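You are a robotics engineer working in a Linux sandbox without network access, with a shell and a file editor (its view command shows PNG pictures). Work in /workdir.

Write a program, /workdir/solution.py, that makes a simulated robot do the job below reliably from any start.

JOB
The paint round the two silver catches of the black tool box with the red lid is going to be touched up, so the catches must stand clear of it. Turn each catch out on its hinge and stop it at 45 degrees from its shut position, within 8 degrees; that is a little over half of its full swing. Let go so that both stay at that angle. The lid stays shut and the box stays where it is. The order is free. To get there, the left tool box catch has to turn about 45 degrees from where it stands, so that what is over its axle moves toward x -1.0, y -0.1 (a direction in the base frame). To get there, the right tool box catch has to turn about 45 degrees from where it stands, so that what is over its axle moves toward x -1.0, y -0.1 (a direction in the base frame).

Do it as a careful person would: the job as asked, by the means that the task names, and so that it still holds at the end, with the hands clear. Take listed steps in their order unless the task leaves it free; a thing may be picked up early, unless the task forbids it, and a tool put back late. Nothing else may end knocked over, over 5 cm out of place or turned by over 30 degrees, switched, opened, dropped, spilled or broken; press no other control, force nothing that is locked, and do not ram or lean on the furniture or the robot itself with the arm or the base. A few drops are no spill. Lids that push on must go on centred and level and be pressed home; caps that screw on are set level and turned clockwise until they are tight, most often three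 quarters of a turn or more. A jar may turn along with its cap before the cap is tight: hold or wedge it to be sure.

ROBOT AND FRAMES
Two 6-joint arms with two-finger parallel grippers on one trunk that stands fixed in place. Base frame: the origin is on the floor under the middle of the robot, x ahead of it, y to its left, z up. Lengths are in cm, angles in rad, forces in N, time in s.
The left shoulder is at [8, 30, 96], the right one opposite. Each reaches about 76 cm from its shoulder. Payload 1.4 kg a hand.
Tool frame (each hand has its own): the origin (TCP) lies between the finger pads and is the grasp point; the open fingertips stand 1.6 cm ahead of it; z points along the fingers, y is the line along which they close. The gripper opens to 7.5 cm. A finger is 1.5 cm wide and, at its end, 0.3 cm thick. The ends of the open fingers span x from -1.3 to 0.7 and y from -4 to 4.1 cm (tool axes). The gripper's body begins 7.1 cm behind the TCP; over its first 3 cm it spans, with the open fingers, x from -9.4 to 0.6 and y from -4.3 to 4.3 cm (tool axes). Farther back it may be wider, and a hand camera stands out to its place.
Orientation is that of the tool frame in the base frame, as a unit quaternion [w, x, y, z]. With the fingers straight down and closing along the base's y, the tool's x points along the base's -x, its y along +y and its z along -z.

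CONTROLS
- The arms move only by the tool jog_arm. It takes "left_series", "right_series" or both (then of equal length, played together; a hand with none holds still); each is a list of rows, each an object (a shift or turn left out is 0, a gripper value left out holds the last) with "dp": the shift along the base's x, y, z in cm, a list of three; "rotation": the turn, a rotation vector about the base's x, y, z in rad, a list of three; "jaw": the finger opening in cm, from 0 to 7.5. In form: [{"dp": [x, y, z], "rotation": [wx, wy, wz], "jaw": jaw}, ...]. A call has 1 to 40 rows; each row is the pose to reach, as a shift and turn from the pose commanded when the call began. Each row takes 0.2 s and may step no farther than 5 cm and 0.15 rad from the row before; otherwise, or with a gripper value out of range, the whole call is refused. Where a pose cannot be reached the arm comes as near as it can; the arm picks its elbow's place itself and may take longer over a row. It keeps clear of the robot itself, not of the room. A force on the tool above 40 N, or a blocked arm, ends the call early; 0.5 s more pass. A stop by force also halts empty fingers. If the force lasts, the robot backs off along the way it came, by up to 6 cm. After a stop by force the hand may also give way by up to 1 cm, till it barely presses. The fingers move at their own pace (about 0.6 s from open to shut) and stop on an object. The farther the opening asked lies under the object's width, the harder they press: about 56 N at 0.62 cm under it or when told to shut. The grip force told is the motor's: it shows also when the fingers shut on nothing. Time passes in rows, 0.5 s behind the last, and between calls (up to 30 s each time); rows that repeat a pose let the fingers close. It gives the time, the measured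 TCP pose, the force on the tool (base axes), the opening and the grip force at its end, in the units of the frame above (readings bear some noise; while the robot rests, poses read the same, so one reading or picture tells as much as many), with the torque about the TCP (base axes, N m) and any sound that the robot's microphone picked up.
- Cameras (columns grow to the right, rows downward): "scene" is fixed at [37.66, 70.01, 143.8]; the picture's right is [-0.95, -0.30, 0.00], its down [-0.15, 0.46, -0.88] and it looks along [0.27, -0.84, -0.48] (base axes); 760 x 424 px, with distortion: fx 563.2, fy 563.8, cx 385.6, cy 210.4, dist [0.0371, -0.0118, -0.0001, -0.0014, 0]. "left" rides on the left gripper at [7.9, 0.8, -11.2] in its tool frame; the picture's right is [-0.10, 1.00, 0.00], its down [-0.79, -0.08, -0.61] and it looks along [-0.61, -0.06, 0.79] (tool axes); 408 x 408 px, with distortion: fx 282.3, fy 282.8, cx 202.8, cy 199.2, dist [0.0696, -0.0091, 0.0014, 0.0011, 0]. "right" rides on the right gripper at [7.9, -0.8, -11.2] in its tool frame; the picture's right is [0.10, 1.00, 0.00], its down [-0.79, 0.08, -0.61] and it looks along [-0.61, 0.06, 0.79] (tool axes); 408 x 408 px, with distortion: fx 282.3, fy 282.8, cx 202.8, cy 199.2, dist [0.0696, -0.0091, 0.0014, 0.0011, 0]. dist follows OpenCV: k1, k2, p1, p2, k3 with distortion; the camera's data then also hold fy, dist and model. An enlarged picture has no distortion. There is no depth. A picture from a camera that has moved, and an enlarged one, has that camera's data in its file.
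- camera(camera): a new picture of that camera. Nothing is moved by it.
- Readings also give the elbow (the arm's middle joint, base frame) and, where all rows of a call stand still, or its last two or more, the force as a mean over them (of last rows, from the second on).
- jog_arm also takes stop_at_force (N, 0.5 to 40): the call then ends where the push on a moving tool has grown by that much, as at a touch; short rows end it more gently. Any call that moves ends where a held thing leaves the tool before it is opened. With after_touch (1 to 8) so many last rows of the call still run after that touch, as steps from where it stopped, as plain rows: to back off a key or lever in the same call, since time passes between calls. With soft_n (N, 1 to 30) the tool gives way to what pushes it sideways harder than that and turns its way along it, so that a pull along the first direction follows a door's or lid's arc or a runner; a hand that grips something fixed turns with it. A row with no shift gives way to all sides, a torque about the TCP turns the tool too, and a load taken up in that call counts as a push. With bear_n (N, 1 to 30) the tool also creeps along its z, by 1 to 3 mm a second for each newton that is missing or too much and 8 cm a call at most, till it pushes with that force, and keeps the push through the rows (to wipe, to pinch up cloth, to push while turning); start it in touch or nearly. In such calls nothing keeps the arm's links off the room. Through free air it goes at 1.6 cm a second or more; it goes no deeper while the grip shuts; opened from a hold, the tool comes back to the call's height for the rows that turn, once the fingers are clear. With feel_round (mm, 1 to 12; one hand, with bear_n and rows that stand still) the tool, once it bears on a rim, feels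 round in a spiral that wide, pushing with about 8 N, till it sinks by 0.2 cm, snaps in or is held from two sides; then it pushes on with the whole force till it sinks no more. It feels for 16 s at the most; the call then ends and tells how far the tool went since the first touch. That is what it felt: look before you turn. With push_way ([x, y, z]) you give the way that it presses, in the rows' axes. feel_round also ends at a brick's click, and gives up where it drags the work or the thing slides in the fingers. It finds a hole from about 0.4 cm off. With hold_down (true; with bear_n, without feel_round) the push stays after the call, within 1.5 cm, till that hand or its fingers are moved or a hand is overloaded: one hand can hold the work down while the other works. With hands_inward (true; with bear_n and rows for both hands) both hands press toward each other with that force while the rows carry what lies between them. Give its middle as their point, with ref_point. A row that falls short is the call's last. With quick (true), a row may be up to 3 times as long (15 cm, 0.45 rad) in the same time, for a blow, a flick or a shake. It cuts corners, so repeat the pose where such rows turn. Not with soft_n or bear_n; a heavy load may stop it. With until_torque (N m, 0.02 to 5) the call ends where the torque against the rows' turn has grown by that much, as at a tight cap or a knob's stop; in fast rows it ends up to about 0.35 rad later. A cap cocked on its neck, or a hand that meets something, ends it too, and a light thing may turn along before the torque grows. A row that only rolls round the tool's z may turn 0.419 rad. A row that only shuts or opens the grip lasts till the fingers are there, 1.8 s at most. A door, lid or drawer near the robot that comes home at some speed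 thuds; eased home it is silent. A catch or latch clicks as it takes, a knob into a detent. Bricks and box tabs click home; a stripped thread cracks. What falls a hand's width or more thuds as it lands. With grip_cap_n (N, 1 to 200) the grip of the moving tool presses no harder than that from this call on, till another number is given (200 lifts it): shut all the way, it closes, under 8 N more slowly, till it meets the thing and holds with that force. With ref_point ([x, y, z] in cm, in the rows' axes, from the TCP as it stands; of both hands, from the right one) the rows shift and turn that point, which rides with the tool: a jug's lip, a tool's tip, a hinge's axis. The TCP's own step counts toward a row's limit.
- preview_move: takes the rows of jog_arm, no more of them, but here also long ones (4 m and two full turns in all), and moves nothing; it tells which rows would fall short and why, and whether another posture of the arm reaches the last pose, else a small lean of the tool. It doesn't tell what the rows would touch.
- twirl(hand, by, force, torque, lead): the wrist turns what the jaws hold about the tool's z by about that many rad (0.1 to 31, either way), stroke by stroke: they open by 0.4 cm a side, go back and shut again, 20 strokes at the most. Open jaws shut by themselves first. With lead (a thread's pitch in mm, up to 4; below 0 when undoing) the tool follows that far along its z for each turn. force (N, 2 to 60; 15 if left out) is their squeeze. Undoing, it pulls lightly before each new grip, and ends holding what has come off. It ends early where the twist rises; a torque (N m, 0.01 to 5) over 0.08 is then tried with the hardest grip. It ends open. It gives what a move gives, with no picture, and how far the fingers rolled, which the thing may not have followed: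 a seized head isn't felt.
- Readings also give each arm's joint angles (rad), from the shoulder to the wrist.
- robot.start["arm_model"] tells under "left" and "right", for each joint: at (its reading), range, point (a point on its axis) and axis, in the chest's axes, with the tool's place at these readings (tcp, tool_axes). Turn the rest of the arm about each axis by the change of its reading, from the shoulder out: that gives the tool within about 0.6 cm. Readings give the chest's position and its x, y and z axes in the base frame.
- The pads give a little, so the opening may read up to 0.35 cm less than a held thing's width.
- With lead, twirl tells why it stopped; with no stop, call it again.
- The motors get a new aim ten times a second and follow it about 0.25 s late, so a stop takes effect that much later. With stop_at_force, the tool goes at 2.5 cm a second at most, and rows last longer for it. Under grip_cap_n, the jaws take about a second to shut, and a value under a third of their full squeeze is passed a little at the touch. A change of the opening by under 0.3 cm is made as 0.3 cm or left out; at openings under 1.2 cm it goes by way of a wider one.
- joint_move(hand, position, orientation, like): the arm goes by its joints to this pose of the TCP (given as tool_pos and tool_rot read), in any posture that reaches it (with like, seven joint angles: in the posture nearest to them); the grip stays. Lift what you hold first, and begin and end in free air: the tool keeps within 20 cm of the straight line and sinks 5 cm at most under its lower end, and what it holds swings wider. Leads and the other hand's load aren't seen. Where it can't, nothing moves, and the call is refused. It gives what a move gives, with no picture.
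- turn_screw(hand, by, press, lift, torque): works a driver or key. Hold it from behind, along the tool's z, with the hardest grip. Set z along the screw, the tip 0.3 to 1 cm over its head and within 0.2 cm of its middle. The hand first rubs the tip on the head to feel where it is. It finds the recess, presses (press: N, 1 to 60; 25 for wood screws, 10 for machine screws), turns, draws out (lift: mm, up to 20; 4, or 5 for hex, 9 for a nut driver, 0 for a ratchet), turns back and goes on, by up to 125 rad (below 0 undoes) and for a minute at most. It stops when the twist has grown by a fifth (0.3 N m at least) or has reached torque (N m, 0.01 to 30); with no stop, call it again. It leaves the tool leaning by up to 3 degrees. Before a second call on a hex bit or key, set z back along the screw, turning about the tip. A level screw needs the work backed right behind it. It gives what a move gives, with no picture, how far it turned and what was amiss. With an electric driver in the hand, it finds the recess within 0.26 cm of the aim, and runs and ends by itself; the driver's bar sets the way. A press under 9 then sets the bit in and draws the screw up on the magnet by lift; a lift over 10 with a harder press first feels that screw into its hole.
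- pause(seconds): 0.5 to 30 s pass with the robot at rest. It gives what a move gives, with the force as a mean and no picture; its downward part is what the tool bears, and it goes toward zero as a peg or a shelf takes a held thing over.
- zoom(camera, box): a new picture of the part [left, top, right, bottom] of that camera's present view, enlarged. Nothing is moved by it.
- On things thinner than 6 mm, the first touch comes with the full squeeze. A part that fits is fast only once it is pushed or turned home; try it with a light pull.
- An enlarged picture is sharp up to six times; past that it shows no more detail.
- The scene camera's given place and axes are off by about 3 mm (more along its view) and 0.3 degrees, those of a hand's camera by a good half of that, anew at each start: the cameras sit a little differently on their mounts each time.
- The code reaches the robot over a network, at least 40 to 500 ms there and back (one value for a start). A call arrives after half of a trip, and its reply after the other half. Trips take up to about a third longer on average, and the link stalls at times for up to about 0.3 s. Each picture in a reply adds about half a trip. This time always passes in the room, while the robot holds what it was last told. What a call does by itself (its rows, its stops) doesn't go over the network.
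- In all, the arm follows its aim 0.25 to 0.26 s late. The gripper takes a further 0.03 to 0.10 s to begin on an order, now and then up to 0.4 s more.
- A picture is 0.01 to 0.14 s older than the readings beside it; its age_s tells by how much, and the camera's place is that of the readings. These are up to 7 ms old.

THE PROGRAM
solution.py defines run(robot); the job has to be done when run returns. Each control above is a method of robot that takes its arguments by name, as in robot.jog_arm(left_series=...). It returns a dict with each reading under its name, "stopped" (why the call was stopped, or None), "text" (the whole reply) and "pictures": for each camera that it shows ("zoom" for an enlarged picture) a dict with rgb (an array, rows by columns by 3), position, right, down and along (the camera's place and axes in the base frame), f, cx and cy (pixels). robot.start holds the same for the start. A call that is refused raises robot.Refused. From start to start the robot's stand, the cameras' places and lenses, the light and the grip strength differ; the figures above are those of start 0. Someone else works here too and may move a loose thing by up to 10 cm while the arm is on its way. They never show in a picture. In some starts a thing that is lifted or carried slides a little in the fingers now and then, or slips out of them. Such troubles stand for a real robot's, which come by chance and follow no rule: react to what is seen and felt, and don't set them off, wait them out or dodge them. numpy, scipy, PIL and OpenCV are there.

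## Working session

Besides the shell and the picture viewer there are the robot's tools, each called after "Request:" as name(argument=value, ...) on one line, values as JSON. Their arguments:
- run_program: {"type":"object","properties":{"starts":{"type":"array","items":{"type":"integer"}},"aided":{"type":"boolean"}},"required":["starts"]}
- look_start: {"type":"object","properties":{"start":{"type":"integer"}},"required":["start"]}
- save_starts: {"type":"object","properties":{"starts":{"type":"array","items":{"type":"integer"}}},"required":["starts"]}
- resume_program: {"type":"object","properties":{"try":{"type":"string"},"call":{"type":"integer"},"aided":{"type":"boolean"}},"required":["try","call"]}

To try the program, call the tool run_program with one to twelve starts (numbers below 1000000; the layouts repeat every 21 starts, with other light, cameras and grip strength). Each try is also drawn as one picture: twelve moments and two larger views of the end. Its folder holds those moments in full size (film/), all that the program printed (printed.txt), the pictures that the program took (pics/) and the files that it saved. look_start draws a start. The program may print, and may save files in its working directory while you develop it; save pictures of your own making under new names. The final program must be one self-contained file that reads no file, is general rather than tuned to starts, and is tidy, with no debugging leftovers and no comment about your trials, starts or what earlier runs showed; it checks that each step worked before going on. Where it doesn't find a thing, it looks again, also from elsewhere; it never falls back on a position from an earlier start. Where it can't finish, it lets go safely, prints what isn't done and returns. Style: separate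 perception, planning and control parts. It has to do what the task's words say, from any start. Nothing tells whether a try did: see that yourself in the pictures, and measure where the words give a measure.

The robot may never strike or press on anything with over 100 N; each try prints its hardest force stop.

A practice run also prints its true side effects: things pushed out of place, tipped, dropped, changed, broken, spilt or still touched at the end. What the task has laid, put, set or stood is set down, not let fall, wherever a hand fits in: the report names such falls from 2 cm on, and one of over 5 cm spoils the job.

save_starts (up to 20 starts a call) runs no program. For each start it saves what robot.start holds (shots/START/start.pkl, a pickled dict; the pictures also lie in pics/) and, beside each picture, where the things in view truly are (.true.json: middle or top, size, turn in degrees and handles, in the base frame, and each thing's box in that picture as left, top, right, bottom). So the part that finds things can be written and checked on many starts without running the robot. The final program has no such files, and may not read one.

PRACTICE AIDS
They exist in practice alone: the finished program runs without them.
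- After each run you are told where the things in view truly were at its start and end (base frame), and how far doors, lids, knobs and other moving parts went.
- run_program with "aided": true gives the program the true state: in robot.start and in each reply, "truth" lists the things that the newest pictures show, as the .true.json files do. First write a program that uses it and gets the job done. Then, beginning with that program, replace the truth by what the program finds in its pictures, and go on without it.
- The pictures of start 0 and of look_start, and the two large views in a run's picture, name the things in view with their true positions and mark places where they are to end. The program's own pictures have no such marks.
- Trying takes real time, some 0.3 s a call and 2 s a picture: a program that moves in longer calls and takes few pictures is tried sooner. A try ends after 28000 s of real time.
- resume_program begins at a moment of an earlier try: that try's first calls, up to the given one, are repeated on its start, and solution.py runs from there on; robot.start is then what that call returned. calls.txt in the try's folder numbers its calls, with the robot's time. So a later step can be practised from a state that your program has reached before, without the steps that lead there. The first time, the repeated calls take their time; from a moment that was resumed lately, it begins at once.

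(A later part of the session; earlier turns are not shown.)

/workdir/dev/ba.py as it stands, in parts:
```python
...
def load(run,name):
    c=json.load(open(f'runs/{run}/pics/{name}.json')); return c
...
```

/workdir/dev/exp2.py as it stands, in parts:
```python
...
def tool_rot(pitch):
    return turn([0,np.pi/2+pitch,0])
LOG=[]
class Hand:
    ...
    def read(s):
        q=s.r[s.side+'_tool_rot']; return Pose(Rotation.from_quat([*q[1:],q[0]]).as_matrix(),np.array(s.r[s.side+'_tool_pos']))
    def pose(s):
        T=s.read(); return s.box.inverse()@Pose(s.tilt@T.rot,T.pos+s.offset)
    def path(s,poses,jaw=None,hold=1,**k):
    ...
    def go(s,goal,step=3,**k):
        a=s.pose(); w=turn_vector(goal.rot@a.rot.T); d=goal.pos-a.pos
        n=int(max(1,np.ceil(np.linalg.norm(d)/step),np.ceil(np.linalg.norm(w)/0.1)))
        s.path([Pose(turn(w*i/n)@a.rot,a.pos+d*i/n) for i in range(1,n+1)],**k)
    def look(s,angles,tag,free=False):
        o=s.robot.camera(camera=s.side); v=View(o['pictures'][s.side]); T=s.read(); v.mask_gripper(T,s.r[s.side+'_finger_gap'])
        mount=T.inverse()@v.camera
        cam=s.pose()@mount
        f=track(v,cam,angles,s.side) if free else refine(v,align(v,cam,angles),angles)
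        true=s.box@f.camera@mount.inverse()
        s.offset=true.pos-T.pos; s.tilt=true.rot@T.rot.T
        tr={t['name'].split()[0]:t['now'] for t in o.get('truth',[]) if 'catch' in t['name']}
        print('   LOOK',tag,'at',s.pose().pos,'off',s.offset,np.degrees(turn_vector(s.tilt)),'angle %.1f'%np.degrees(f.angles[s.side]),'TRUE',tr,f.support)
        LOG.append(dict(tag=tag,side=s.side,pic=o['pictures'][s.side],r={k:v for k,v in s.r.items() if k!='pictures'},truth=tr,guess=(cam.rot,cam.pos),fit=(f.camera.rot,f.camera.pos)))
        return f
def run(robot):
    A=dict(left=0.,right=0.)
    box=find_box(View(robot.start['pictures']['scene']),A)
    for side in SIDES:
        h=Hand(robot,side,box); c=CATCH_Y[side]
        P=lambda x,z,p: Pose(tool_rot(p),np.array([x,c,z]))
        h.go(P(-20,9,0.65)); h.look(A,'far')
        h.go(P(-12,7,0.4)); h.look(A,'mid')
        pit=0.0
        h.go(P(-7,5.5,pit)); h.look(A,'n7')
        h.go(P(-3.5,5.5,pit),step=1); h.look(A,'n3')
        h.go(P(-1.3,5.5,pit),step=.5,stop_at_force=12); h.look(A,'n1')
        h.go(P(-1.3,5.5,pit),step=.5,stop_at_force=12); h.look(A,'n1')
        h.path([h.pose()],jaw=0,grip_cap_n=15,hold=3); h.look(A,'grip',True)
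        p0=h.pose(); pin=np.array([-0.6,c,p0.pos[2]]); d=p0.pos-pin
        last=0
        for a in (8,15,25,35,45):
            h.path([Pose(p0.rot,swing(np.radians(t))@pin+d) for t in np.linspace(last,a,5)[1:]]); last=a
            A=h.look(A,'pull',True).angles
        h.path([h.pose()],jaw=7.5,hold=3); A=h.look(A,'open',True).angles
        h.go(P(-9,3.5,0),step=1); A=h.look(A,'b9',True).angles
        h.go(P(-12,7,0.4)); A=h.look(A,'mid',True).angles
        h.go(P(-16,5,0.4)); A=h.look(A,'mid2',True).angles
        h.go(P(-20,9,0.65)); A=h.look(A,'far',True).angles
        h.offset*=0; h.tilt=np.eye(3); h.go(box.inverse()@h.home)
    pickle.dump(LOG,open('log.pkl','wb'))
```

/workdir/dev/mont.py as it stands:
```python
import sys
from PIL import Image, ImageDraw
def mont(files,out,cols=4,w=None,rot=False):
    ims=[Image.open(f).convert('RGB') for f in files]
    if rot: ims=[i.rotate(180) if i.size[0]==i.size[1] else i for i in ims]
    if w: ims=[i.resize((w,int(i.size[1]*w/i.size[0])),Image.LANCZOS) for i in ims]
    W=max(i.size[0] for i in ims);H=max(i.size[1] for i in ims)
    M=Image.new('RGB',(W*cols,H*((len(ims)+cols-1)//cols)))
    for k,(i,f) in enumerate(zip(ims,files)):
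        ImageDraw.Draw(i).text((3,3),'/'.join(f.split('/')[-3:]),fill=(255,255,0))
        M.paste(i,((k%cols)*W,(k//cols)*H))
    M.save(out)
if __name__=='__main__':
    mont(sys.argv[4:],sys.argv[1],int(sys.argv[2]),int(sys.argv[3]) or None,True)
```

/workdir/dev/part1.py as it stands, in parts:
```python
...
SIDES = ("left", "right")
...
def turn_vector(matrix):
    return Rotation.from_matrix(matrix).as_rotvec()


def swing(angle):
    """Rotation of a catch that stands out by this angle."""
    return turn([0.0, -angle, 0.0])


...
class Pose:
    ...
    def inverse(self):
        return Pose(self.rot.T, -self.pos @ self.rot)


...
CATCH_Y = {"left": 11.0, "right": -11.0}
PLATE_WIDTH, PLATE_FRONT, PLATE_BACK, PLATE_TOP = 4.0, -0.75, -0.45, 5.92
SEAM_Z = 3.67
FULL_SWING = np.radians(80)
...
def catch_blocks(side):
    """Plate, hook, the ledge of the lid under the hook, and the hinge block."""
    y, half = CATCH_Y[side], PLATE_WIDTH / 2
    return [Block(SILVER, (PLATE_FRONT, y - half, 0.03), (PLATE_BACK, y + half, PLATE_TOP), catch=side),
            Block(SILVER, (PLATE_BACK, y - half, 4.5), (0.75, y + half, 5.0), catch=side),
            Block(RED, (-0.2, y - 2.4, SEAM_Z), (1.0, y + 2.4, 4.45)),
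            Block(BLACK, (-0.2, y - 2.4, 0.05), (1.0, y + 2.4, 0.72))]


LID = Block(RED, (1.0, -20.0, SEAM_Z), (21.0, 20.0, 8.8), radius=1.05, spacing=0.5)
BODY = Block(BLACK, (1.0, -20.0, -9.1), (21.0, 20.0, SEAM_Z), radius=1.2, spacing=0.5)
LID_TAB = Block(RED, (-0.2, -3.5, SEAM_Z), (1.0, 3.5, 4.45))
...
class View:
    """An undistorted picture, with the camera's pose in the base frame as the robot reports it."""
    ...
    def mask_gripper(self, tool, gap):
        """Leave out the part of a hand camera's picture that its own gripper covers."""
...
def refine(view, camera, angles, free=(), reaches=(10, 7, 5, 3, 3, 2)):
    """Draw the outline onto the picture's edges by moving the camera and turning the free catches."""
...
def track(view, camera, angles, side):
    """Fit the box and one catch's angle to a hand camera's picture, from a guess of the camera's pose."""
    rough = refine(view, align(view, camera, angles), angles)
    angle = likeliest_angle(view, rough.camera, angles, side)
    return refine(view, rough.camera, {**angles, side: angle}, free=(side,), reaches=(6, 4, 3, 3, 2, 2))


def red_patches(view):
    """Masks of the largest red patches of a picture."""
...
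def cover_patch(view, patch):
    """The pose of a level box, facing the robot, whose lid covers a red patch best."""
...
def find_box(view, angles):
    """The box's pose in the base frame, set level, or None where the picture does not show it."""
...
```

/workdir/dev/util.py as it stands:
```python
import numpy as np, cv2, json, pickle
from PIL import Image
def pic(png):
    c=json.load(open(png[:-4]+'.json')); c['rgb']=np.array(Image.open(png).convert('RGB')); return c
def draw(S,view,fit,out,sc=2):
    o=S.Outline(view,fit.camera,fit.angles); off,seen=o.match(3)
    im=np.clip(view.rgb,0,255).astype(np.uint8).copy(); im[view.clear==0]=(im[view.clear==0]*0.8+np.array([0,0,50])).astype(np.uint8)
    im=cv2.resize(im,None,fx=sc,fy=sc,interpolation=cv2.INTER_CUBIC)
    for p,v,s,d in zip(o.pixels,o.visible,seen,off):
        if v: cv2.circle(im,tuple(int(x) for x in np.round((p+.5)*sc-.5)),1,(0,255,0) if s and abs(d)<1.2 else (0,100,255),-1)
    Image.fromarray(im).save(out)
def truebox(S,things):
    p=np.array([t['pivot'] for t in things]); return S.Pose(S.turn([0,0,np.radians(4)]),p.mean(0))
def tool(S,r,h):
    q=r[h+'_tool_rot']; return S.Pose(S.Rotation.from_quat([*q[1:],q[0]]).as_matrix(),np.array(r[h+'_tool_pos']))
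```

```bash
cd /workdir; python3 - <<'EOF'
s=open('dev/part1.py').read()
s=s.replace('4.0, -0.75, -0.45, 5.92','4.0, -0.73, -0.5, 5.9').replace('SEAM_Z = 3.67','SEAM_Z = 3.55').replace('y - half, 0.03)','y - half, 0.0)')
s=s.replace('(1.0, -20.0, SEAM_Z), (21.0, 20.0, 8.8), radius=1.05','(1.0, -19.95, SEAM_Z), (21.0, 19.95, 8.7), radius=1.0').replace('(1.0, -20.0, -9.1), (21.0, 20.0, SEAM_Z), radius=1.2','(1.0, -19.95, -9.0), (21.0, 19.95, SEAM_Z), radius=1.0')
open('dev/part1.py','w').write(s)
EOF
cat > dev/t_log.py <<'EOF'
import sys; sys.path.insert(0,'dev')
import part1 as S
from util import *
np.set_printoptions(suppress=True,precision=2)
for run in sys.argv[1:]:
  for e in pickle.load(open(run+'/log.pkl','rb')):
    v=S.View(e['pic']); v.mask_gripper(tool(S,e['r'],e['side']),e['r'][e['side']+'_finger_gap'])
    ang={s:np.radians(e['truth'].get(s,0)) for s in S.SIDES}
    f=S.track(v,S.Pose(*e['guess']),ang,e['side'])
    print(e['side'],e['tag'],e['truth'][e['side']],'err %.1f'%(np.degrees(f.angles[e['side']])-e['truth'][e['side']]),f.support)
EOF
python3 dev/t_log.py runs/005_start0
python3 - <<'EOF'
s=open('/workdir/dev/exp2.py').read()
s=s[:s.index('def run')]
s=s.replace("if 'catch' in t['name']}","if 'catch' in t['name']}; piv=[t['pivot'][:2] for t in o.get('truth',[]) if 'catch' in t['name']]").replace("'TRUE',tr,f.support","'TRUE',tr.get(s.side),piv")
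s+='''
def run(robot):
    A=dict(left=0.,right=0.)
    box=find_box(View(robot.start['pictures']['scene']),A)
    for side in SIDES:
        h=Hand(robot,side,box); c=CATCH_Y[side]
        P=lambda x,z,p: Pose(tool_rot(p),np.array([x,c,z]))
        h.go(P(-20,9,0.65)); h.look(A,'far')
        pit=0.0; Z=5.6
        h.go(P(-8,Z,pit)); h.look(A,'n7')
        h.go(P(-3.5,Z,pit),step=1); h.look(A,'n3')
        h.go(P(-1.4,Z,pit),step=.5,stop_at_force=12); h.look(A,'n1')
        h.path([h.pose()],jaw=0,grip_cap_n=CAP,hold=3); h.look(A,'grip',True)
        p0=h.pose(); pin=np.array([-0.6,c,p0.pos[2]])
        last=0
        for a in (10,20,30,45):
            p=h.pose()
            h.path([Pose(p.rot,p.pos+swing(np.radians(t))@pin-swing(np.radians(last))@pin) for t in np.linspace(last,a,6)[1:]]); last=a
            A=h.look(A,'pull',True).angles
        h.path([h.pose()],jaw=7.5,hold=3); A=h.look(A,'open',True).angles
        h.go(P(-10,3.5,0.1),step=1); A=h.look(A,'b9',True).angles
        h.go(P(-16,4,0.35)); A=h.look(A,'mid2',True).angles
        h.offset*=0; h.tilt=np.eye(3); h.go(box.inverse()@h.home)
    pickle.dump(LOG,open('log.pkl','wb'))
CAP=5
'''
open('/workdir/dev/exp3.py','w').write(s)
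EOF
cat dev/part1.py dev/exp3.py > solution.py
```

```text
left far 0.0 err 2.0 {'': (233, 233), 'left': (73, 73), 'right': (47, 47)}
left mid 0.0 err 7.9 {'': (126, 127), 'left': (74, 74), 'right': (0, 0)}
left n7 0.0 err 0.6 {'': (90, 96), 'left': (74, 74), 'right': (0, 0)}
left n3 0.0 err 0.1 {'': (63, 79), 'left': (72, 74), 'right': (0, 0)}
left n1 0.0 err -0.1 {'': (53, 64), 'left': (72, 74), 'right': (0, 0)}
left n1 0.0 err -0.1 {'': (53, 65), 'left': (73, 73), 'right': (0, 0)}
left grip 0.2 err -0.2 {'': (54, 66), 'left': (52, 55), 'right': (0, 0)}
left pull 4.7 err -0.5 {'': (58, 68), 'left': (54, 57), 'right': (0, 0)}
left pull 14.7 err -1.2 {'': (61, 74), 'left': (54, 58), 'right': (0, 0)}
left pull 28.7 err -0.1 {'': (66, 82), 'left': (49, 59), 'right': (0, 0)}
left pull 39.3 err -0.3 {'': (75, 86), 'left': (50, 59), 'right': (0, 0)}
left pull 47.8 err -1.1 {'': (86, 89), 'left': (51, 59), 'right': (0, 0)}
left open 47.9 err -1.4 {'': (72, 88), 'left': (66, 74), 'right': (0, 0)}
left b9 47.9 err -1.4 {'': (105, 108), 'left': (65, 74), 'right': (0, 0)}
left mid 47.9 err -0.5 {'': (126, 127), 'left': (65, 76), 'right': (0, 0)}
left mid2 47.9 err 0.2 {'': (159, 159), 'left': (62, 76), 'right': (5, 19)}
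left far 47.9 err -2.4 {'': (257, 257), 'left': (68, 78), 'right': (48, 49)}
right far 0.0 err 0.8 {'': (265, 267), 'left': (31, 40), 'right': (74, 74)}
right mid 0.0 err 7.7 {'': (124, 128), 'left': (0, 0), 'right': (74, 74)}
right n7 0.0 err 1.8 {'': (76, 100), 'left': (0, 0), 'right': (70, 72)}
right n3 0.0 err 0.1 {'': (59, 77), 'left': (0, 0), 'right': (73, 74)}
right n1 0.0 err -0.1 {'': (55, 67), 'left': (0, 0), 'right': (73, 74)}
right n1 0.0 err -0.2 {'': (53, 68), 'left': (0, 0), 'right': (71, 74)}
right grip 0.2 err -0.3 {'': (53, 67), 'left': (0, 0), 'right': (52, 56)}
right pull 4.8 err -0.7 {'': (54, 69), 'left': (0, 0), 'right': (53, 55)}
right pull 9.0 err -1.1 {'': (56, 71), 'left': (0, 0), 'right': (55, 57)}
right pull 11.2 err -1.1 {'': (57, 73), 'left': (0, 0), 'right': (55, 57)}
right pull 15.1 err -1.4 {'': (60, 77), 'left': (0, 0), 'right': (56, 59)}
right pull 24.6 err -3.7 {'': (63, 83), 'left': (0, 0), 'right': (51, 60)}
right open 24.6 err 7.3 {'': (28, 74), 'left': (0, 0), 'right': (33, 74)}
right b9 24.6 err -1.3 {'': (93, 99), 'left': (0, 0), 'right': (64, 74)}
right mid 24.6 err 1.6 {'': (120, 120), 'left': (0, 0), 'right': (71, 74)}
right mid2 24.6 err 0.2 {'': (168, 168), 'left': (0, 0), 'right': (66, 74)}
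right far 24.6 err -1.0 {'': (254, 254), 'left': (30, 41), 'right': (71, 73)}
```

Request:
run_program(starts=[0,2], aided=true)

```text
start 0: the program ran to its end; ended at 83 s after 50 calls; force stops 0; side effects: none; picture: runs/006_start0/film.png
truly, at the start (base frame, cm): left tool box catch middle [75.9, 18.2, 92.2], turned to 0.0 degrees (shut 0.0, open 80.0); right tool box catch middle [77.4, -3.8, 92.2], turned to 0.0 degrees (shut 0.0, open 80.0)
truly, at the end (base frame, cm): left tool box catch middle [74.0, 18.0, 91.2], turned to 38.8 degrees (shut 0.0, open 80.0); right tool box catch middle [75.6, -3.9, 91.3], turned to 38.0 degrees (shut 0.0, open 80.0)
truly, parts that move: left tool box catch turns from 0 (shut) to 80 (open) degrees: 0 at the start, 0 to 38.8 on the way, 38.8 at the end; right tool box catch turns from 0 (shut) to 80 (open) degrees: 0 at the start, 0 to 38 on the way, 38 at the end; tool box lid turns from 0 (shut) to 105 (open) degrees: -0 at the start, -0 to -0 on the way, -0 at the end
 [-0.48 -1.91 -1.6 ] angle 0.0 TRUE 0.0 [[76.3, 18.2], [77.8, -3.7]]
right goal [ -1.4 -11.    5.6] err [-0.05 -0.06  0.15] [-0.22  0.22 -0.03] F [-8.5, -4.6, 1.1] gap 7.49 0.2 None q4 0.625 []
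   LOOK n1 at [ -1.42 -11.04   5.75] off [-0.69  0.52  0.55] [-0.56 -1.7  -1.55] angle 0.0 TRUE 0.0 [[76.3, 18.2], [77.8, -3.7]]
right goal [ -1.42 -11.04   5.75] err [ 0.05  0.15 -0.1 ] [-0.17  0.01  0.48] F [-2.0, 0.6, 1.9] gap 3.98 9.5 None q4 0.62 []
   LOOK grip at [ -1.36 -10.82   5.65] off [-0.69  0.59  0.55] [-0.53 -1.69 -1.61] angle 0.0 TRUE 0.2 [[76.2, 18.2], [77.8, -3.8]]
right goal [ -2.34 -10.82   5.46] err [0.37 0.07 0.1 ] [ 0.27 -1.15  0.18] F [7.2, 3.7, -0.4] gap 3.98 5.5 None q4 0.745 []
   LOOK pull at [ -1.89 -10.83   5.57] off [-0.61  0.52  0.56] [-0.48 -1.5  -1.62] angle 5.7 TRUE 6.5 [[76.2, 18.2], [77.8, -3.8]]
right goal [ -2.82 -10.83   5.21] err [0.07 0.03 0.07] [ 0.07 -0.16  0.24] F [7.4, 3.4, -0.3] gap 3.98 5.7 None q4 0.862 []
   LOOK pull at [ -2.75 -10.81   5.3 ] off [-0.62  0.51  0.58] [-0.4  -1.4  -1.62] angle 14.3 TRUE 16.2 [[76.2, 18.2], [77.8, -3.8]]
right goal [ -3.6  -10.81   4.79] err [ 0.06 -0.01  0.09] [-0.17 -0.15  0.16] F [6.6, 4.2, 0.3] gap 3.98 6.2 None q4 0.958 []
   LOOK pull at [ -3.64 -10.86   4.88] off [-0.71  0.46  0.57] [-0.57 -0.98 -1.32] angle 24.1 TRUE 25.9 [[76.2, 18.2], [77.8, -3.8]]
right goal [ -4.72 -10.86   3.86] err [0.12 0.1  0.45] [ 0.05 -0.65  0.25] F [7.6, 3.5, -0.2] gap 3.98 6.3 None q4 1.058 []
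   LOOK pull at [ -4.63 -10.82   4.34] off [-0.74  0.4   0.61] [-0.62 -0.96 -1.18] angle 37.8 TRUE 37.9 [[76.2, 18.2], [77.8, -3.8]]
right goal [ -4.63 -10.82   4.34] err [-0.31 -0.29 -1.17] [-0.57  1.96 -0.83] F [2.7, 0.6, -0.8] gap 7.49 0.1 None q4 1.072 []
   LOOK open at [ -5.   -11.13   3.17] off [-0.8   0.38  0.6 ] [-0.81 -0.38 -1.02] angle 36.7 TRUE 38.0 [[76.2, 18.2], [77.8, -3.8]]
right goal [-10.  -11.    3.5] err [-0.08 -0.31 -1.2 ] [-0.59  1.41 -0.19] F [6.2, 1.5, -2.0] gap 7.49 0.0 None q4 1.401 []
   LOOK b9 at [ -9.99 -11.5    2.23] off [-0.7   0.2   0.53] [-0.81 -1.66 -1.4 ] angle 37.8 TRUE 38.0 [[76.2, 18.2], [77.8, -3.8]]
right goal [-16. -11.   4.] err [0.09 0.07 0.36] [ 0.59 -0.49 -0.4 ] F [4.2, 1.1, -0.5] gap 7.49 0.1 None q4 1.522 []
   LOOK mid2 at [-16.07 -10.99   3.98] off [-0.86  0.13  0.15] [-1.29 -3.45 -0.58] angle 38.4 TRUE 38.0 [[76.2, 18.2], [77.8, -3.8]]
right goal [-40.18 -34.28  -0.9 ] err [-0.17 -0.06  0.86] [-0.38 -0.55 -0.8 ] F [-3.7, 0.4, 0.2] gap 7.49 0.0 None q4 1.63 []

start 2: the program ran to its end; ended at 76 s after 50 calls; force stops 0; side effects: none; picture: runs/006_start2/film.png
truly, at the start (base frame, cm): left tool box catch middle [70.9, 13.2, 92.2], turned to 0.0 degrees (shut 0.0, open 80.0); right tool box catch middle [72.4, -8.8, 92.2], turned to 0.0 degrees (shut 0.0, open 80.0)
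truly, at the end (base frame, cm): left tool box catch middle [69.2, 13.1, 91.4], turned to 35.1 degrees (shut 0.0, open 80.0); right tool box catch middle [70.5, -8.9, 91.2], turned to 39.6 degrees (shut 0.0, open 80.0)
truly, parts that move: left tool box catch turns from 0 (shut) to 80 (open) degrees: 0 at the start, 0 to 35.1 on the way, 35.1 at the end; right tool box catch turns from 0 (shut) to 80 (open) degrees: 0 at the start, 0 to 39.6 on the way, 39.6 at the end; tool box lid turns from 0 (shut) to 105 (open) degrees: -0 at the start, -0 to -0 on the way, -0 at the end
23 -0.84 -0.6 ] angle 0.0 TRUE 0.0 [[71.3, 13.2], [72.8, -8.7]]
right goal [ -1.4 -11.    5.6] err [-0.09 -0.08  0.19] [ 0.11 -0.13  0.2 ] F [-7.0, -1.1, 1.5] gap 7.51 0.0 None q4 1.358 []
   LOOK n1 at [ -1.48 -11.11   5.81] off [-0.78 -0.18 -0.51] [ 0.17 -0.55 -0.51] angle 0.0 TRUE 0.0 [[71.3, 13.2], [72.8, -8.7]]
right goal [ -1.48 -11.11   5.81] err [ 0.09 -0.06 -0.22] [-0.15  0.33 -0.16] F [-4.8, -2.8, 1.9] gap 4.0 5.0 None q4 1.354 []
   LOOK grip at [ -1.37 -11.19   5.58] off [-0.76 -0.2  -0.52] [ 0.21 -0.49 -0.58] angle -0.1 TRUE -0.0 [[71.3, 13.2], [72.8, -8.7]]
right goal [ -2.33 -11.19   5.39] err [0.44 0.1  0.1 ] [ 0.36 -1.15  0.24] F [6.5, 3.6, -1.3] gap 4.0 5.3 None q4 1.398 []
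   LOOK pull at [ -1.81 -11.2    5.48] off [-0.66 -0.31 -0.53] [ 0.33 -0.36 -0.68] angle 4.3 TRUE 4.8 [[71.3, 13.2], [72.8, -8.7]]
right goal [ -2.72 -11.2    5.13] err [-0.04  0.    0.12] [-0.25  0.01  0.4 ] F [6.1, 2.4, 0.4] gap 4.0 5.3 None q4 1.463 []
   LOOK pull at [ -2.76 -11.2    5.27] off [-0.66 -0.31 -0.51] [ 0.26 -0.22 -0.6 ] angle 14.2 TRUE 15.8 [[71.3, 13.2], [72.8, -8.7]]
right goal [ -3.6  -11.2    4.77] err [0.06 0.04 0.22] [-0.01 -0.41  0.16] F [6.2, 2.4, -0.3] gap 4.0 5.5 None q4 1.515 []
   LOOK pull at [ -3.56 -11.2    5.02] off [-0.67 -0.35 -0.47] [ 0.16  0.06 -0.44] angle 22.2 TRUE 24.9 [[71.3, 13.2], [72.8, -8.7]]
right goal [ -4.62 -11.2    4.01] err [-0.07  0.01  0.28] [ 0.07 -0.41  0.08] F [5.0, 1.9, 0.1] gap 4.0 5.7 None q4 1.588 []
   LOOK pull at [ -4.79 -11.22   4.31] off [-0.77 -0.38 -0.45] [ 0.04  0.23 -0.16] angle 38.6 TRUE 39.4 [[71.3, 13.2], [72.8, -8.7]]
right goal [ -4.79 -11.22   4.31] err [-0.26 -0.15 -1.  ] [-0.53  1.79  0.08] F [2.7, 0.9, -1.2] gap 7.47 0.0 None q4 1.599 []
   LOOK open at [ -5.11 -11.29   3.29] off [-0.83 -0.31 -0.47] [ 0.05  0.54 -0.07] angle 37.8 TRUE 39.6 [[71.3, 13.2], [72.8, -8.7]]
right goal [-10.  -11.    3.5] err [ 0.24 -0.07 -0.71] [-0.53  0.75 -0.12] F [3.2, 2.2, -1.6] gap 7.47 0.0 None q4 1.805 []
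   LOOK b9 at [ -9.73 -11.18   2.73] off [-0.8  -0.42 -0.53] [ 0.12 -0.33 -0.41] angle 38.7 TRUE 39.6 [[71.3, 13.2], [72.8, -8.7]]
right goal [-16. -11.   4.] err [-0.   -0.12  0.29] [ 0.01 -0.34 -0.51] F [3.6, 1.5, -0.8] gap 7.47 0.1 None q4 1.92 []
   LOOK mid2 at [-16.21 -11.17   3.85] off [-1.   -0.48 -0.97] [-0.09 -1.99  0.03] angle 39.9 TRUE 39.6 [[71.3, 13.2], [72.8, -8.7]]
right goal [-33.96 -30.    -0.06] err [-0.51  0.04  0.44] [-0.12 -0.11 -0.34] F [-4.3, 0.9, -0.5] gap 7.47 0.0 None q4 1.648 []
```

```bash
cd /workdir; for r in runs/006_*; do echo $r; grep -B1 -E "LOOK (n1|grip|pull|open|b9|mid2)" $r/printed.txt | cut -c1-190; done
```

```text
runs/006_start0
left goal [-1.4 11.   5.6] err [ 0.03 -0.03  0.  ] [ 0.17 -0.22 -0.03] F [-6.0, 0.8, 2.1] gap 7.49 0.0 None q4 1.41 []
   LOOK n1 at [-1.4  10.93  5.6 ] off [ 1.39 -0.59 -1.31] [0.08 3.92 1.72] angle 0.0 TRUE 0.0 [[76.3, 18.2], [77.8, -3.7]]
left goal [-1.4  10.93  5.6 ] err [ 0.01  0.04 -0.04] [ 0.24 -0.   -0.09] F [-6.0, 0.1, 1.2] gap 4.02 6.7 None q4 1.41 []
   LOOK grip at [-1.36 11.01  5.55] off [ 1.41 -0.55 -1.31] [0.01 3.9  1.77] angle -0.2 TRUE -0.0 [[76.3, 18.2], [77.8, -3.7]]
left goal [-2.31 11.01  5.37] err [ 0.39 -0.19  0.15] [-0.28 -1.21 -0.24] F [9.7, -2.1, 0.1] gap 4.02 5.6 None q4 1.452 []
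   LOOK pull at [-1.86 10.88  5.48] off [ 1.47 -0.49 -1.35] [-0.08  4.01  1.8 ] angle 4.9 TRUE 5.6 [[76.3, 18.2], [77.8, -3.7]]
left goal [-2.76 10.88  5.13] err [0.11 0.02 0.07] [-0.09  0.09 -0.24] F [5.8, -1.7, 0.4] gap 4.02 5.8 None q4 1.506 []
   LOOK pull at [-2.65 10.98  5.25] off [ 1.47 -0.41 -1.3 ] [-0.05  4.22  1.75] angle 13.9 TRUE 15.1 [[76.3, 18.2], [77.8, -3.7]]
left goal [-3.49 10.98  4.74] err [-0.05 -0.03  0.04] [ 0.07 -0.   -0.41] F [5.5, -1.4, 0.7] gap 4.02 5.5 None q4 1.56 []
   LOOK pull at [-3.53 10.99  4.83] off [ 1.48 -0.37 -1.25] [-0.01  4.58  1.58] angle 22.2 TRUE 25.5 [[76.3, 18.2], [77.8, -3.7]]
left goal [-4.58 10.99  3.83] err [ 0.06 -0.03  0.16] [ 0.07 -0.25 -0.08] F [5.1, -1.2, 0.4] gap 4.02 6.3 None q4 1.621 []
   LOOK pull at [-4.65 10.96  3.98] off [ 1.35 -0.37 -1.25] [0.27 4.74 1.26] angle 38.5 TRUE 38.7 [[76.3, 18.2], [77.8, -3.7]]
left goal [-4.65 10.96  3.98] err [-0.   -0.02  0.03] [-0.   -0.08 -0.  ] F [-0.5, 0.7, 0.7] gap 7.49 0.0 None q4 1.623 []
   LOOK open at [-4.65 10.96  3.98] off [ 1.35 -0.36 -1.29] [0.27 4.91 1.35] angle 37.9 TRUE 38.7 [[76.3, 18.2], [77.8, -3.7]]
left goal [-10.   11.    3.5] err [-0.16  0.46 -1.53] [0.83 2.23 1.19] F [4.5, -0.9, -2.8] gap 7.49 0.1 None q4 1.876 []
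   LOOK b9 at [-10.38  11.77   1.93] off [ 1.11 -0.06 -1.32] [1.03 3.53 1.48] angle 38.8 TRUE 38.7 [[76.3, 18.2], [77.8, -3.7]]
left goal [-16.  11.   4.] err [0.12 0.24 0.27] [-0.24 -0.21  0.59] F [3.5, -0.4, -0.6] gap 7.49 0.0 None q4 1.969 []
   LOOK mid2 at [-16.25  11.49   4.13] off [ 0.72  0.16 -1.47] [1.63 2.35 1.5 ] angle 38.4 TRUE 38.7 [[76.3, 18.2], [77.8, -3.7]]
--
right goal [ -1.4 -11.    5.6] err [-0.05 -0.06  0.15] [-0.22  0.22 -0.03] F [-8.5, -4.6, 1.1] gap 7.49 0.2 None q4 0.625 []
   LOOK n1 at [ -1.42 -11.04   5.75] off [-0.69  0.52  0.55] [-0.56 -1.7  -1.55] angle 0.0 TRUE 0.0 [[76.3, 18.2], [77.8, -3.7]]
right goal [ -1.42 -11.04   5.75] err [ 0.05  0.15 -0.1 ] [-0.17  0.01  0.48] F [-2.0, 0.6, 1.9] gap 3.98 9.5 None q4 0.62 []
   LOOK grip at [ -1.36 -10.82   5.65] off [-0.69  0.59  0.55] [-0.53 -1.69 -1.61] angle 0.0 TRUE 0.2 [[76.2, 18.2], [77.8, -3.8]]
right goal [ -2.34 -10.82   5.46] err [0.37 0.07 0.1 ] [ 0.27 -1.15  0.18] F [7.2, 3.7, -0.4] gap 3.98 5.5 None q4 0.745 []
   LOOK pull at [ -1.89 -10.83   5.57] off [-0.61  0.52  0.56] [-0.48 -1.5  -1.62] angle 5.7 TRUE 6.5 [[76.2, 18.2], [77.8, -3.8]]
right goal [ -2.82 -10.83   5.21] err [0.07 0.03 0.07] [ 0.07 -0.16  0.24] F [7.4, 3.4, -0.3] gap 3.98 5.7 None q4 0.862 []
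   LOOK pull at [ -2.75 -10.81   5.3 ] off [-0.62  0.51  0.58] [-0.4  -1.4  -1.62] angle 14.3 TRUE 16.2 [[76.2, 18.2], [77.8, -3.8]]
right goal [ -3.6  -10.81   4.79] err [ 0.06 -0.01  0.09] [-0.17 -0.15  0.16] F [6.6, 4.2, 0.3] gap 3.98 6.2 None q4 0.958 []
   LOOK pull at [ -3.64 -10.86   4.88] off [-0.71  0.46  0.57] [-0.57 -0.98 -1.32] angle 24.1 TRUE 25.9 [[76.2, 18.2], [77.8, -3.8]]
right goal [ -4.72 -10.86   3.86] err [0.12 0.1  0.45] [ 0.05 -0.65  0.25] F [7.6, 3.5, -0.2] gap 3.98 6.3 None q4 1.058 []
   LOOK pull at [ -4.63 -10.82   4.34] off [-0.74  0.4   0.61] [-0.62 -0.96 -1.18] angle 37.8 TRUE 37.9 [[76.2, 18.2], [77.8, -3.8]]
right goal [ -4.63 -10.82   4.34] err [-0.31 -0.29 -1.17] [-0.57  1.96 -0.83] F [2.7, 0.6, -0.8] gap 7.49 0.1 None q4 1.072 []
   LOOK open at [ -5.   -11.13   3.17] off [-0.8   0.38  0.6 ] [-0.81 -0.38 -1.02] angle 36.7 TRUE 38.0 [[76.2, 18.2], [77.8, -3.8]]
right goal [-10.  -11.    3.5] err [-0.08 -0.31 -1.2 ] [-0.59  1.41 -0.19] F [6.2, 1.5, -2.0] gap 7.49 0.0 None q4 1.401 []
   LOOK b9 at [ -9.99 -11.5    2.23] off [-0.7   0.2   0.53] [-0.81 -1.66 -1.4 ] angle 37.8 TRUE 38.0 [[76.2, 18.2], [77.8, -3.8]]
right goal [-16. -11.   4.] err [0.09 0.07 0.36] [ 0.59 -0.49 -0.4 ] F [4.2, 1.1, -0.5] gap 7.49 0.1 None q4 1.522 []
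   LOOK mid2 at [-16.07 -10.99   3.98] off [-0.86  0.13  0.15] [-1.29 -3.45 -0.58] angle 38.4 TRUE 38.0 [[76.2, 18.2], [77.8, -3.8]]
runs/006_start2
left goal [-1.4 11.   5.6] err [-0.07 -0.07  0.07] [0.08 0.1  0.01] F [-5.1, 1.7, 1.1] gap 7.51 0.1 None q4 1.501 []
   LOOK n1 at [-1.46 10.93  5.67] off [-0.69  0.07 -0.43] [ 0.57  0.01 -0.41] angle 0.0 TRUE 0.0 [[71.3, 13.2], [72.8, -8.7]]
left goal [-1.46 10.93  5.67] err [ 0.08  0.13 -0.19] [-0.08  0.08  0.25] F [-4.0, 1.8, 0.9] gap 4.0 4.7 None q4 1.497 []
   LOOK grip at [-1.36 11.12  5.48] off [-0.66  0.14 -0.43] [ 0.57 -0.02 -0.35] angle -0.2 TRUE -0.0 [[71.3, 13.2], [72.8, -8.8]]
left goal [-2.3  11.12  5.29] err [ 0.47 -0.19  0.12] [-0.35 -0.8  -0.33] F [5.9, -2.1, 0.0] gap 4.0 6.2 None q4 1.531 []
   LOOK pull at [-1.72 11.1   5.39] off [-0.57  0.31 -0.45] [ 0.49  0.1  -0.21] angle 3.9 TRUE 4.3 [[71.3, 13.2], [72.8, -8.8]]
left goal [-2.62 11.1   5.04] err [ 0.06 -0.01  0.13] [-0.08  0.   -0.24] F [6.0, -1.1, -0.8] gap 4.0 4.9 None q4 1.58 []
   LOOK pull at [-2.55 11.12  5.2 ] off [-0.57  0.35 -0.42] [ 0.49  0.27 -0.25] angle 11.9 TRUE 13.1 [[71.3, 13.2], [72.8, -8.8]]
left goal [-3.37 11.12  4.7 ] err [-0.01 -0.01  0.15] [-0.01 -0.16  0.16] F [5.4, -2.4, 0.4] gap 4.0 5.9 None q4 1.627 []
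   LOOK pull at [-3.41 11.15  4.87] off [-0.59  0.39 -0.4 ] [ 0.51  0.44 -0.37] angle 20.0 TRUE 22.3 [[71.3, 13.2], [72.8, -8.8]]
left goal [-4.44 11.15  3.87] err [ 0.04 -0.01  0.25] [-0.17 -0.32  0.  ] F [6.2, -1.4, -0.4] gap 4.0 5.9 None q4 1.682 []
   LOOK pull at [-4.55 11.11  4.12] off [-0.73  0.36 -0.41] [ 0.8   0.69 -0.79] angle 35.5 TRUE 34.9 [[71.3, 13.2], [72.8, -8.7]]
left goal [-4.55 11.11  4.12] err [0.04 0.08 0.05] [0. 0. 0.] F [-0.3, 0.1, 0.1] gap 7.51 0.0 None q4 1.682 []
   LOOK open at [-4.55 11.14  4.16] off [-0.76  0.3  -0.42] [ 0.79  0.89 -0.81] angle 34.5 TRUE 35.0 [[71.3, 13.2], [72.8, -8.7]]
left goal [-10.   11.    3.5] err [-0.3   0.21 -1.74] [1.15 2.23 0.24] F [4.2, -0.6, -0.8] gap 7.51 0.0 None q4 1.915 []
   LOOK b9 at [-10.25  11.26   1.75] off [-0.72  0.36 -0.44] [ 0.75  0.08 -0.71] angle 35.0 TRUE 35.0 [[71.3, 13.2], [72.8, -8.7]]
left goal [-16.  11.   4.] err [-0.05 -0.01  0.12] [ 0.36 -0.04  0.23] F [-0.2, 0.2, -1.5] gap 7.51 0.0 None q4 1.986 []
   LOOK mid2 at [-16.12  10.96   4.09] off [-0.8   0.32 -0.47] [ 0.63 -0.03 -0.76] angle 33.6 TRUE 35.0 [[71.3, 13.2], [72.8, -8.7]]
--
right goal [ -1.4 -11.    5.6] err [-0.09 -0.08  0.19] [ 0.11 -0.13  0.2 ] F [-7.0, -1.1, 1.5] gap 7.51 0.0 None q4 1.358 []
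   LOOK n1 at [ -1.48 -11.11   5.81] off [-0.78 -0.18 -0.51] [ 0.17 -0.55 -0.51] angle 0.0 TRUE 0.0 [[71.3, 13.2], [72.8, -8.7]]
right goal [ -1.48 -11.11   5.81] err [ 0.09 -0.06 -0.22] [-0.15  0.33 -0.16] F [-4.8, -2.8, 1.9] gap 4.0 5.0 None q4 1.354 []
   LOOK grip at [ -1.37 -11.19   5.58] off [-0.76 -0.2  -0.52] [ 0.21 -0.49 -0.58] angle -0.1 TRUE -0.0 [[71.3, 13.2], [72.8, -8.7]]
right goal [ -2.33 -11.19   5.39] err [0.44 0.1  0.1 ] [ 0.36 -1.15  0.24] F [6.5, 3.6, -1.3] gap 4.0 5.3 None q4 1.398 []
   LOOK pull at [ -1.81 -11.2    5.48] off [-0.66 -0.31 -0.53] [ 0.33 -0.36 -0.68] angle 4.3 TRUE 4.8 [[71.3, 13.2], [72.8, -8.7]]
right goal [ -2.72 -11.2    5.13] err [-0.04  0.    0.12] [-0.25  0.01  0.4 ] F [6.1, 2.4, 0.4] gap 4.0 5.3 None q4 1.463 []
   LOOK pull at [ -2.76 -11.2    5.27] off [-0.66 -0.31 -0.51] [ 0.26 -0.22 -0.6 ] angle 14.2 TRUE 15.8 [[71.3, 13.2], [72.8, -8.7]]
right goal [ -3.6  -11.2    4.77] err [0.06 0.04 0.22] [-0.01 -0.41  0.16] F [6.2, 2.4, -0.3] gap 4.0 5.5 None q4 1.515 []
   LOOK pull at [ -3.56 -11.2    5.02] off [-0.67 -0.35 -0.47] [ 0.16  0.06 -0.44] angle 22.2 TRUE 24.9 [[71.3, 13.2], [72.8, -8.7]]
right goal [ -4.62 -11.2    4.01] err [-0.07  0.01  0.28] [ 0.07 -0.41  0.08] F [5.0, 1.9, 0.1] gap 4.0 5.7 None q4 1.588 []
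   LOOK pull at [ -4.79 -11.22   4.31] off [-0.77 -0.38 -0.45] [ 0.04  0.23 -0.16] angle 38.6 TRUE 39.4 [[71.3, 13.2], [72.8, -8.7]]
right goal [ -4.79 -11.22   4.31] err [-0.26 -0.15 -1.  ] [-0.53  1.79  0.08] F [2.7, 0.9, -1.2] gap 7.47 0.0 None q4 1.599 []
   LOOK open at [ -5.11 -11.29   3.29] off [-0.83 -0.31 -0.47] [ 0.05  0.54 -0.07] angle 37.8 TRUE 39.6 [[71.3, 13.2], [72.8, -8.7]]
right goal [-10.  -11.    3.5] err [ 0.24 -0.07 -0.71] [-0.53  0.75 -0.12] F [3.2, 2.2, -1.6] gap 7.47 0.0 None q4 1.805 []
   LOOK b9 at [ -9.73 -11.18   2.73] off [-0.8  -0.42 -0.53] [ 0.12 -0.33 -0.41] angle 38.7 TRUE 39.6 [[71.3, 13.2], [72.8, -8.7]]
right goal [-16. -11.   4.] err [-0.   -0.12  0.29] [ 0.01 -0.34 -0.51] F [3.6, 1.5, -0.8] gap 7.47 0.1 None q4 1.92 []
   LOOK mid2 at [-16.21 -11.17   3.85] off [-1.   -0.48 -0.97] [-0.09 -1.99  0.03] angle 39.9 TRUE 39.6 [[71.3, 13.2], [72.8, -8.7]]
```

```bash
cd /workdir; cat > dev/t_dbg.py <<'EOF'
import sys; sys.path.insert(0,'dev')
import part1 as S
from util import *
np.set_printoptions(suppress=True,precision=2)
A=dict(left=0.,right=0.)
for s in (6,13):
    st=pickle.load(open(f'shots/{s}/start.pkl','rb')); v=S.View(st['pictures']['scene'])
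    p=S.red_patches(v); b=S.cover_patch(v,p[0]); print(b.pos,S.turn_vector(b.rot),[x.sum() for x in p])
    f=S.refine(v,b.inverse()@v.camera,A,reaches=(14,10,10,7,5,3,3,2)); print(f.support)
    v.rgb[p[0]]*=[1,1.8,0.5]
    draw(S,v,f,f'/tmp/s{s}.png',1)
L=pickle.load(open('runs/006_start0/log.pkl','rb'))
for k,i in enumerate((7,10)):
    e=L[i]; v=S.View(e['pic']); v.mask_gripper(tool(S,e['r'],e['side']),e['r'][e['side']+'_finger_gap'])
    ang={s:np.radians(e['truth'].get(s,0)) for s in S.SIDES}
    f=S.track(v,S.Pose(*e['guess']),ang,e['side']); print(e['tag'],e['truth'],np.degrees(f.angles['left']))
    draw(S,v,f,f'/tmp/h{k}.png',4); Image.open(f'/tmp/h{k}.png').rotate(180).crop((450,750,1210,1510)).resize((760,761)).save(f'/tmp/h{k}.png')
EOF
python3 dev/t_dbg.py; python3 dev/mont.py /tmp/a.png 2 0 /tmp/s6.png /tmp/s13.png /tmp/h0.png /tmp/h1.png
```

```text
[ 89.3  -31.07  48.11] [0.   0.   0.36] [np.int64(12864), np.int64(9775)]
{'': (119, 344), 'left': (11, 18), 'right': (10, 16)}
[ 95.08 -32.98  44.8 ] [0.   0.   0.29] [np.int64(12802), np.int64(10535), np.int64(449)]
{'': (95, 248), 'left': (0, 13), 'right': (0, 14)}
pull {'left': 25.5, 'right': 0.0} 22.175384639962846
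b9 {'left': 38.7, 'right': 0.0} 38.814158469272435
```

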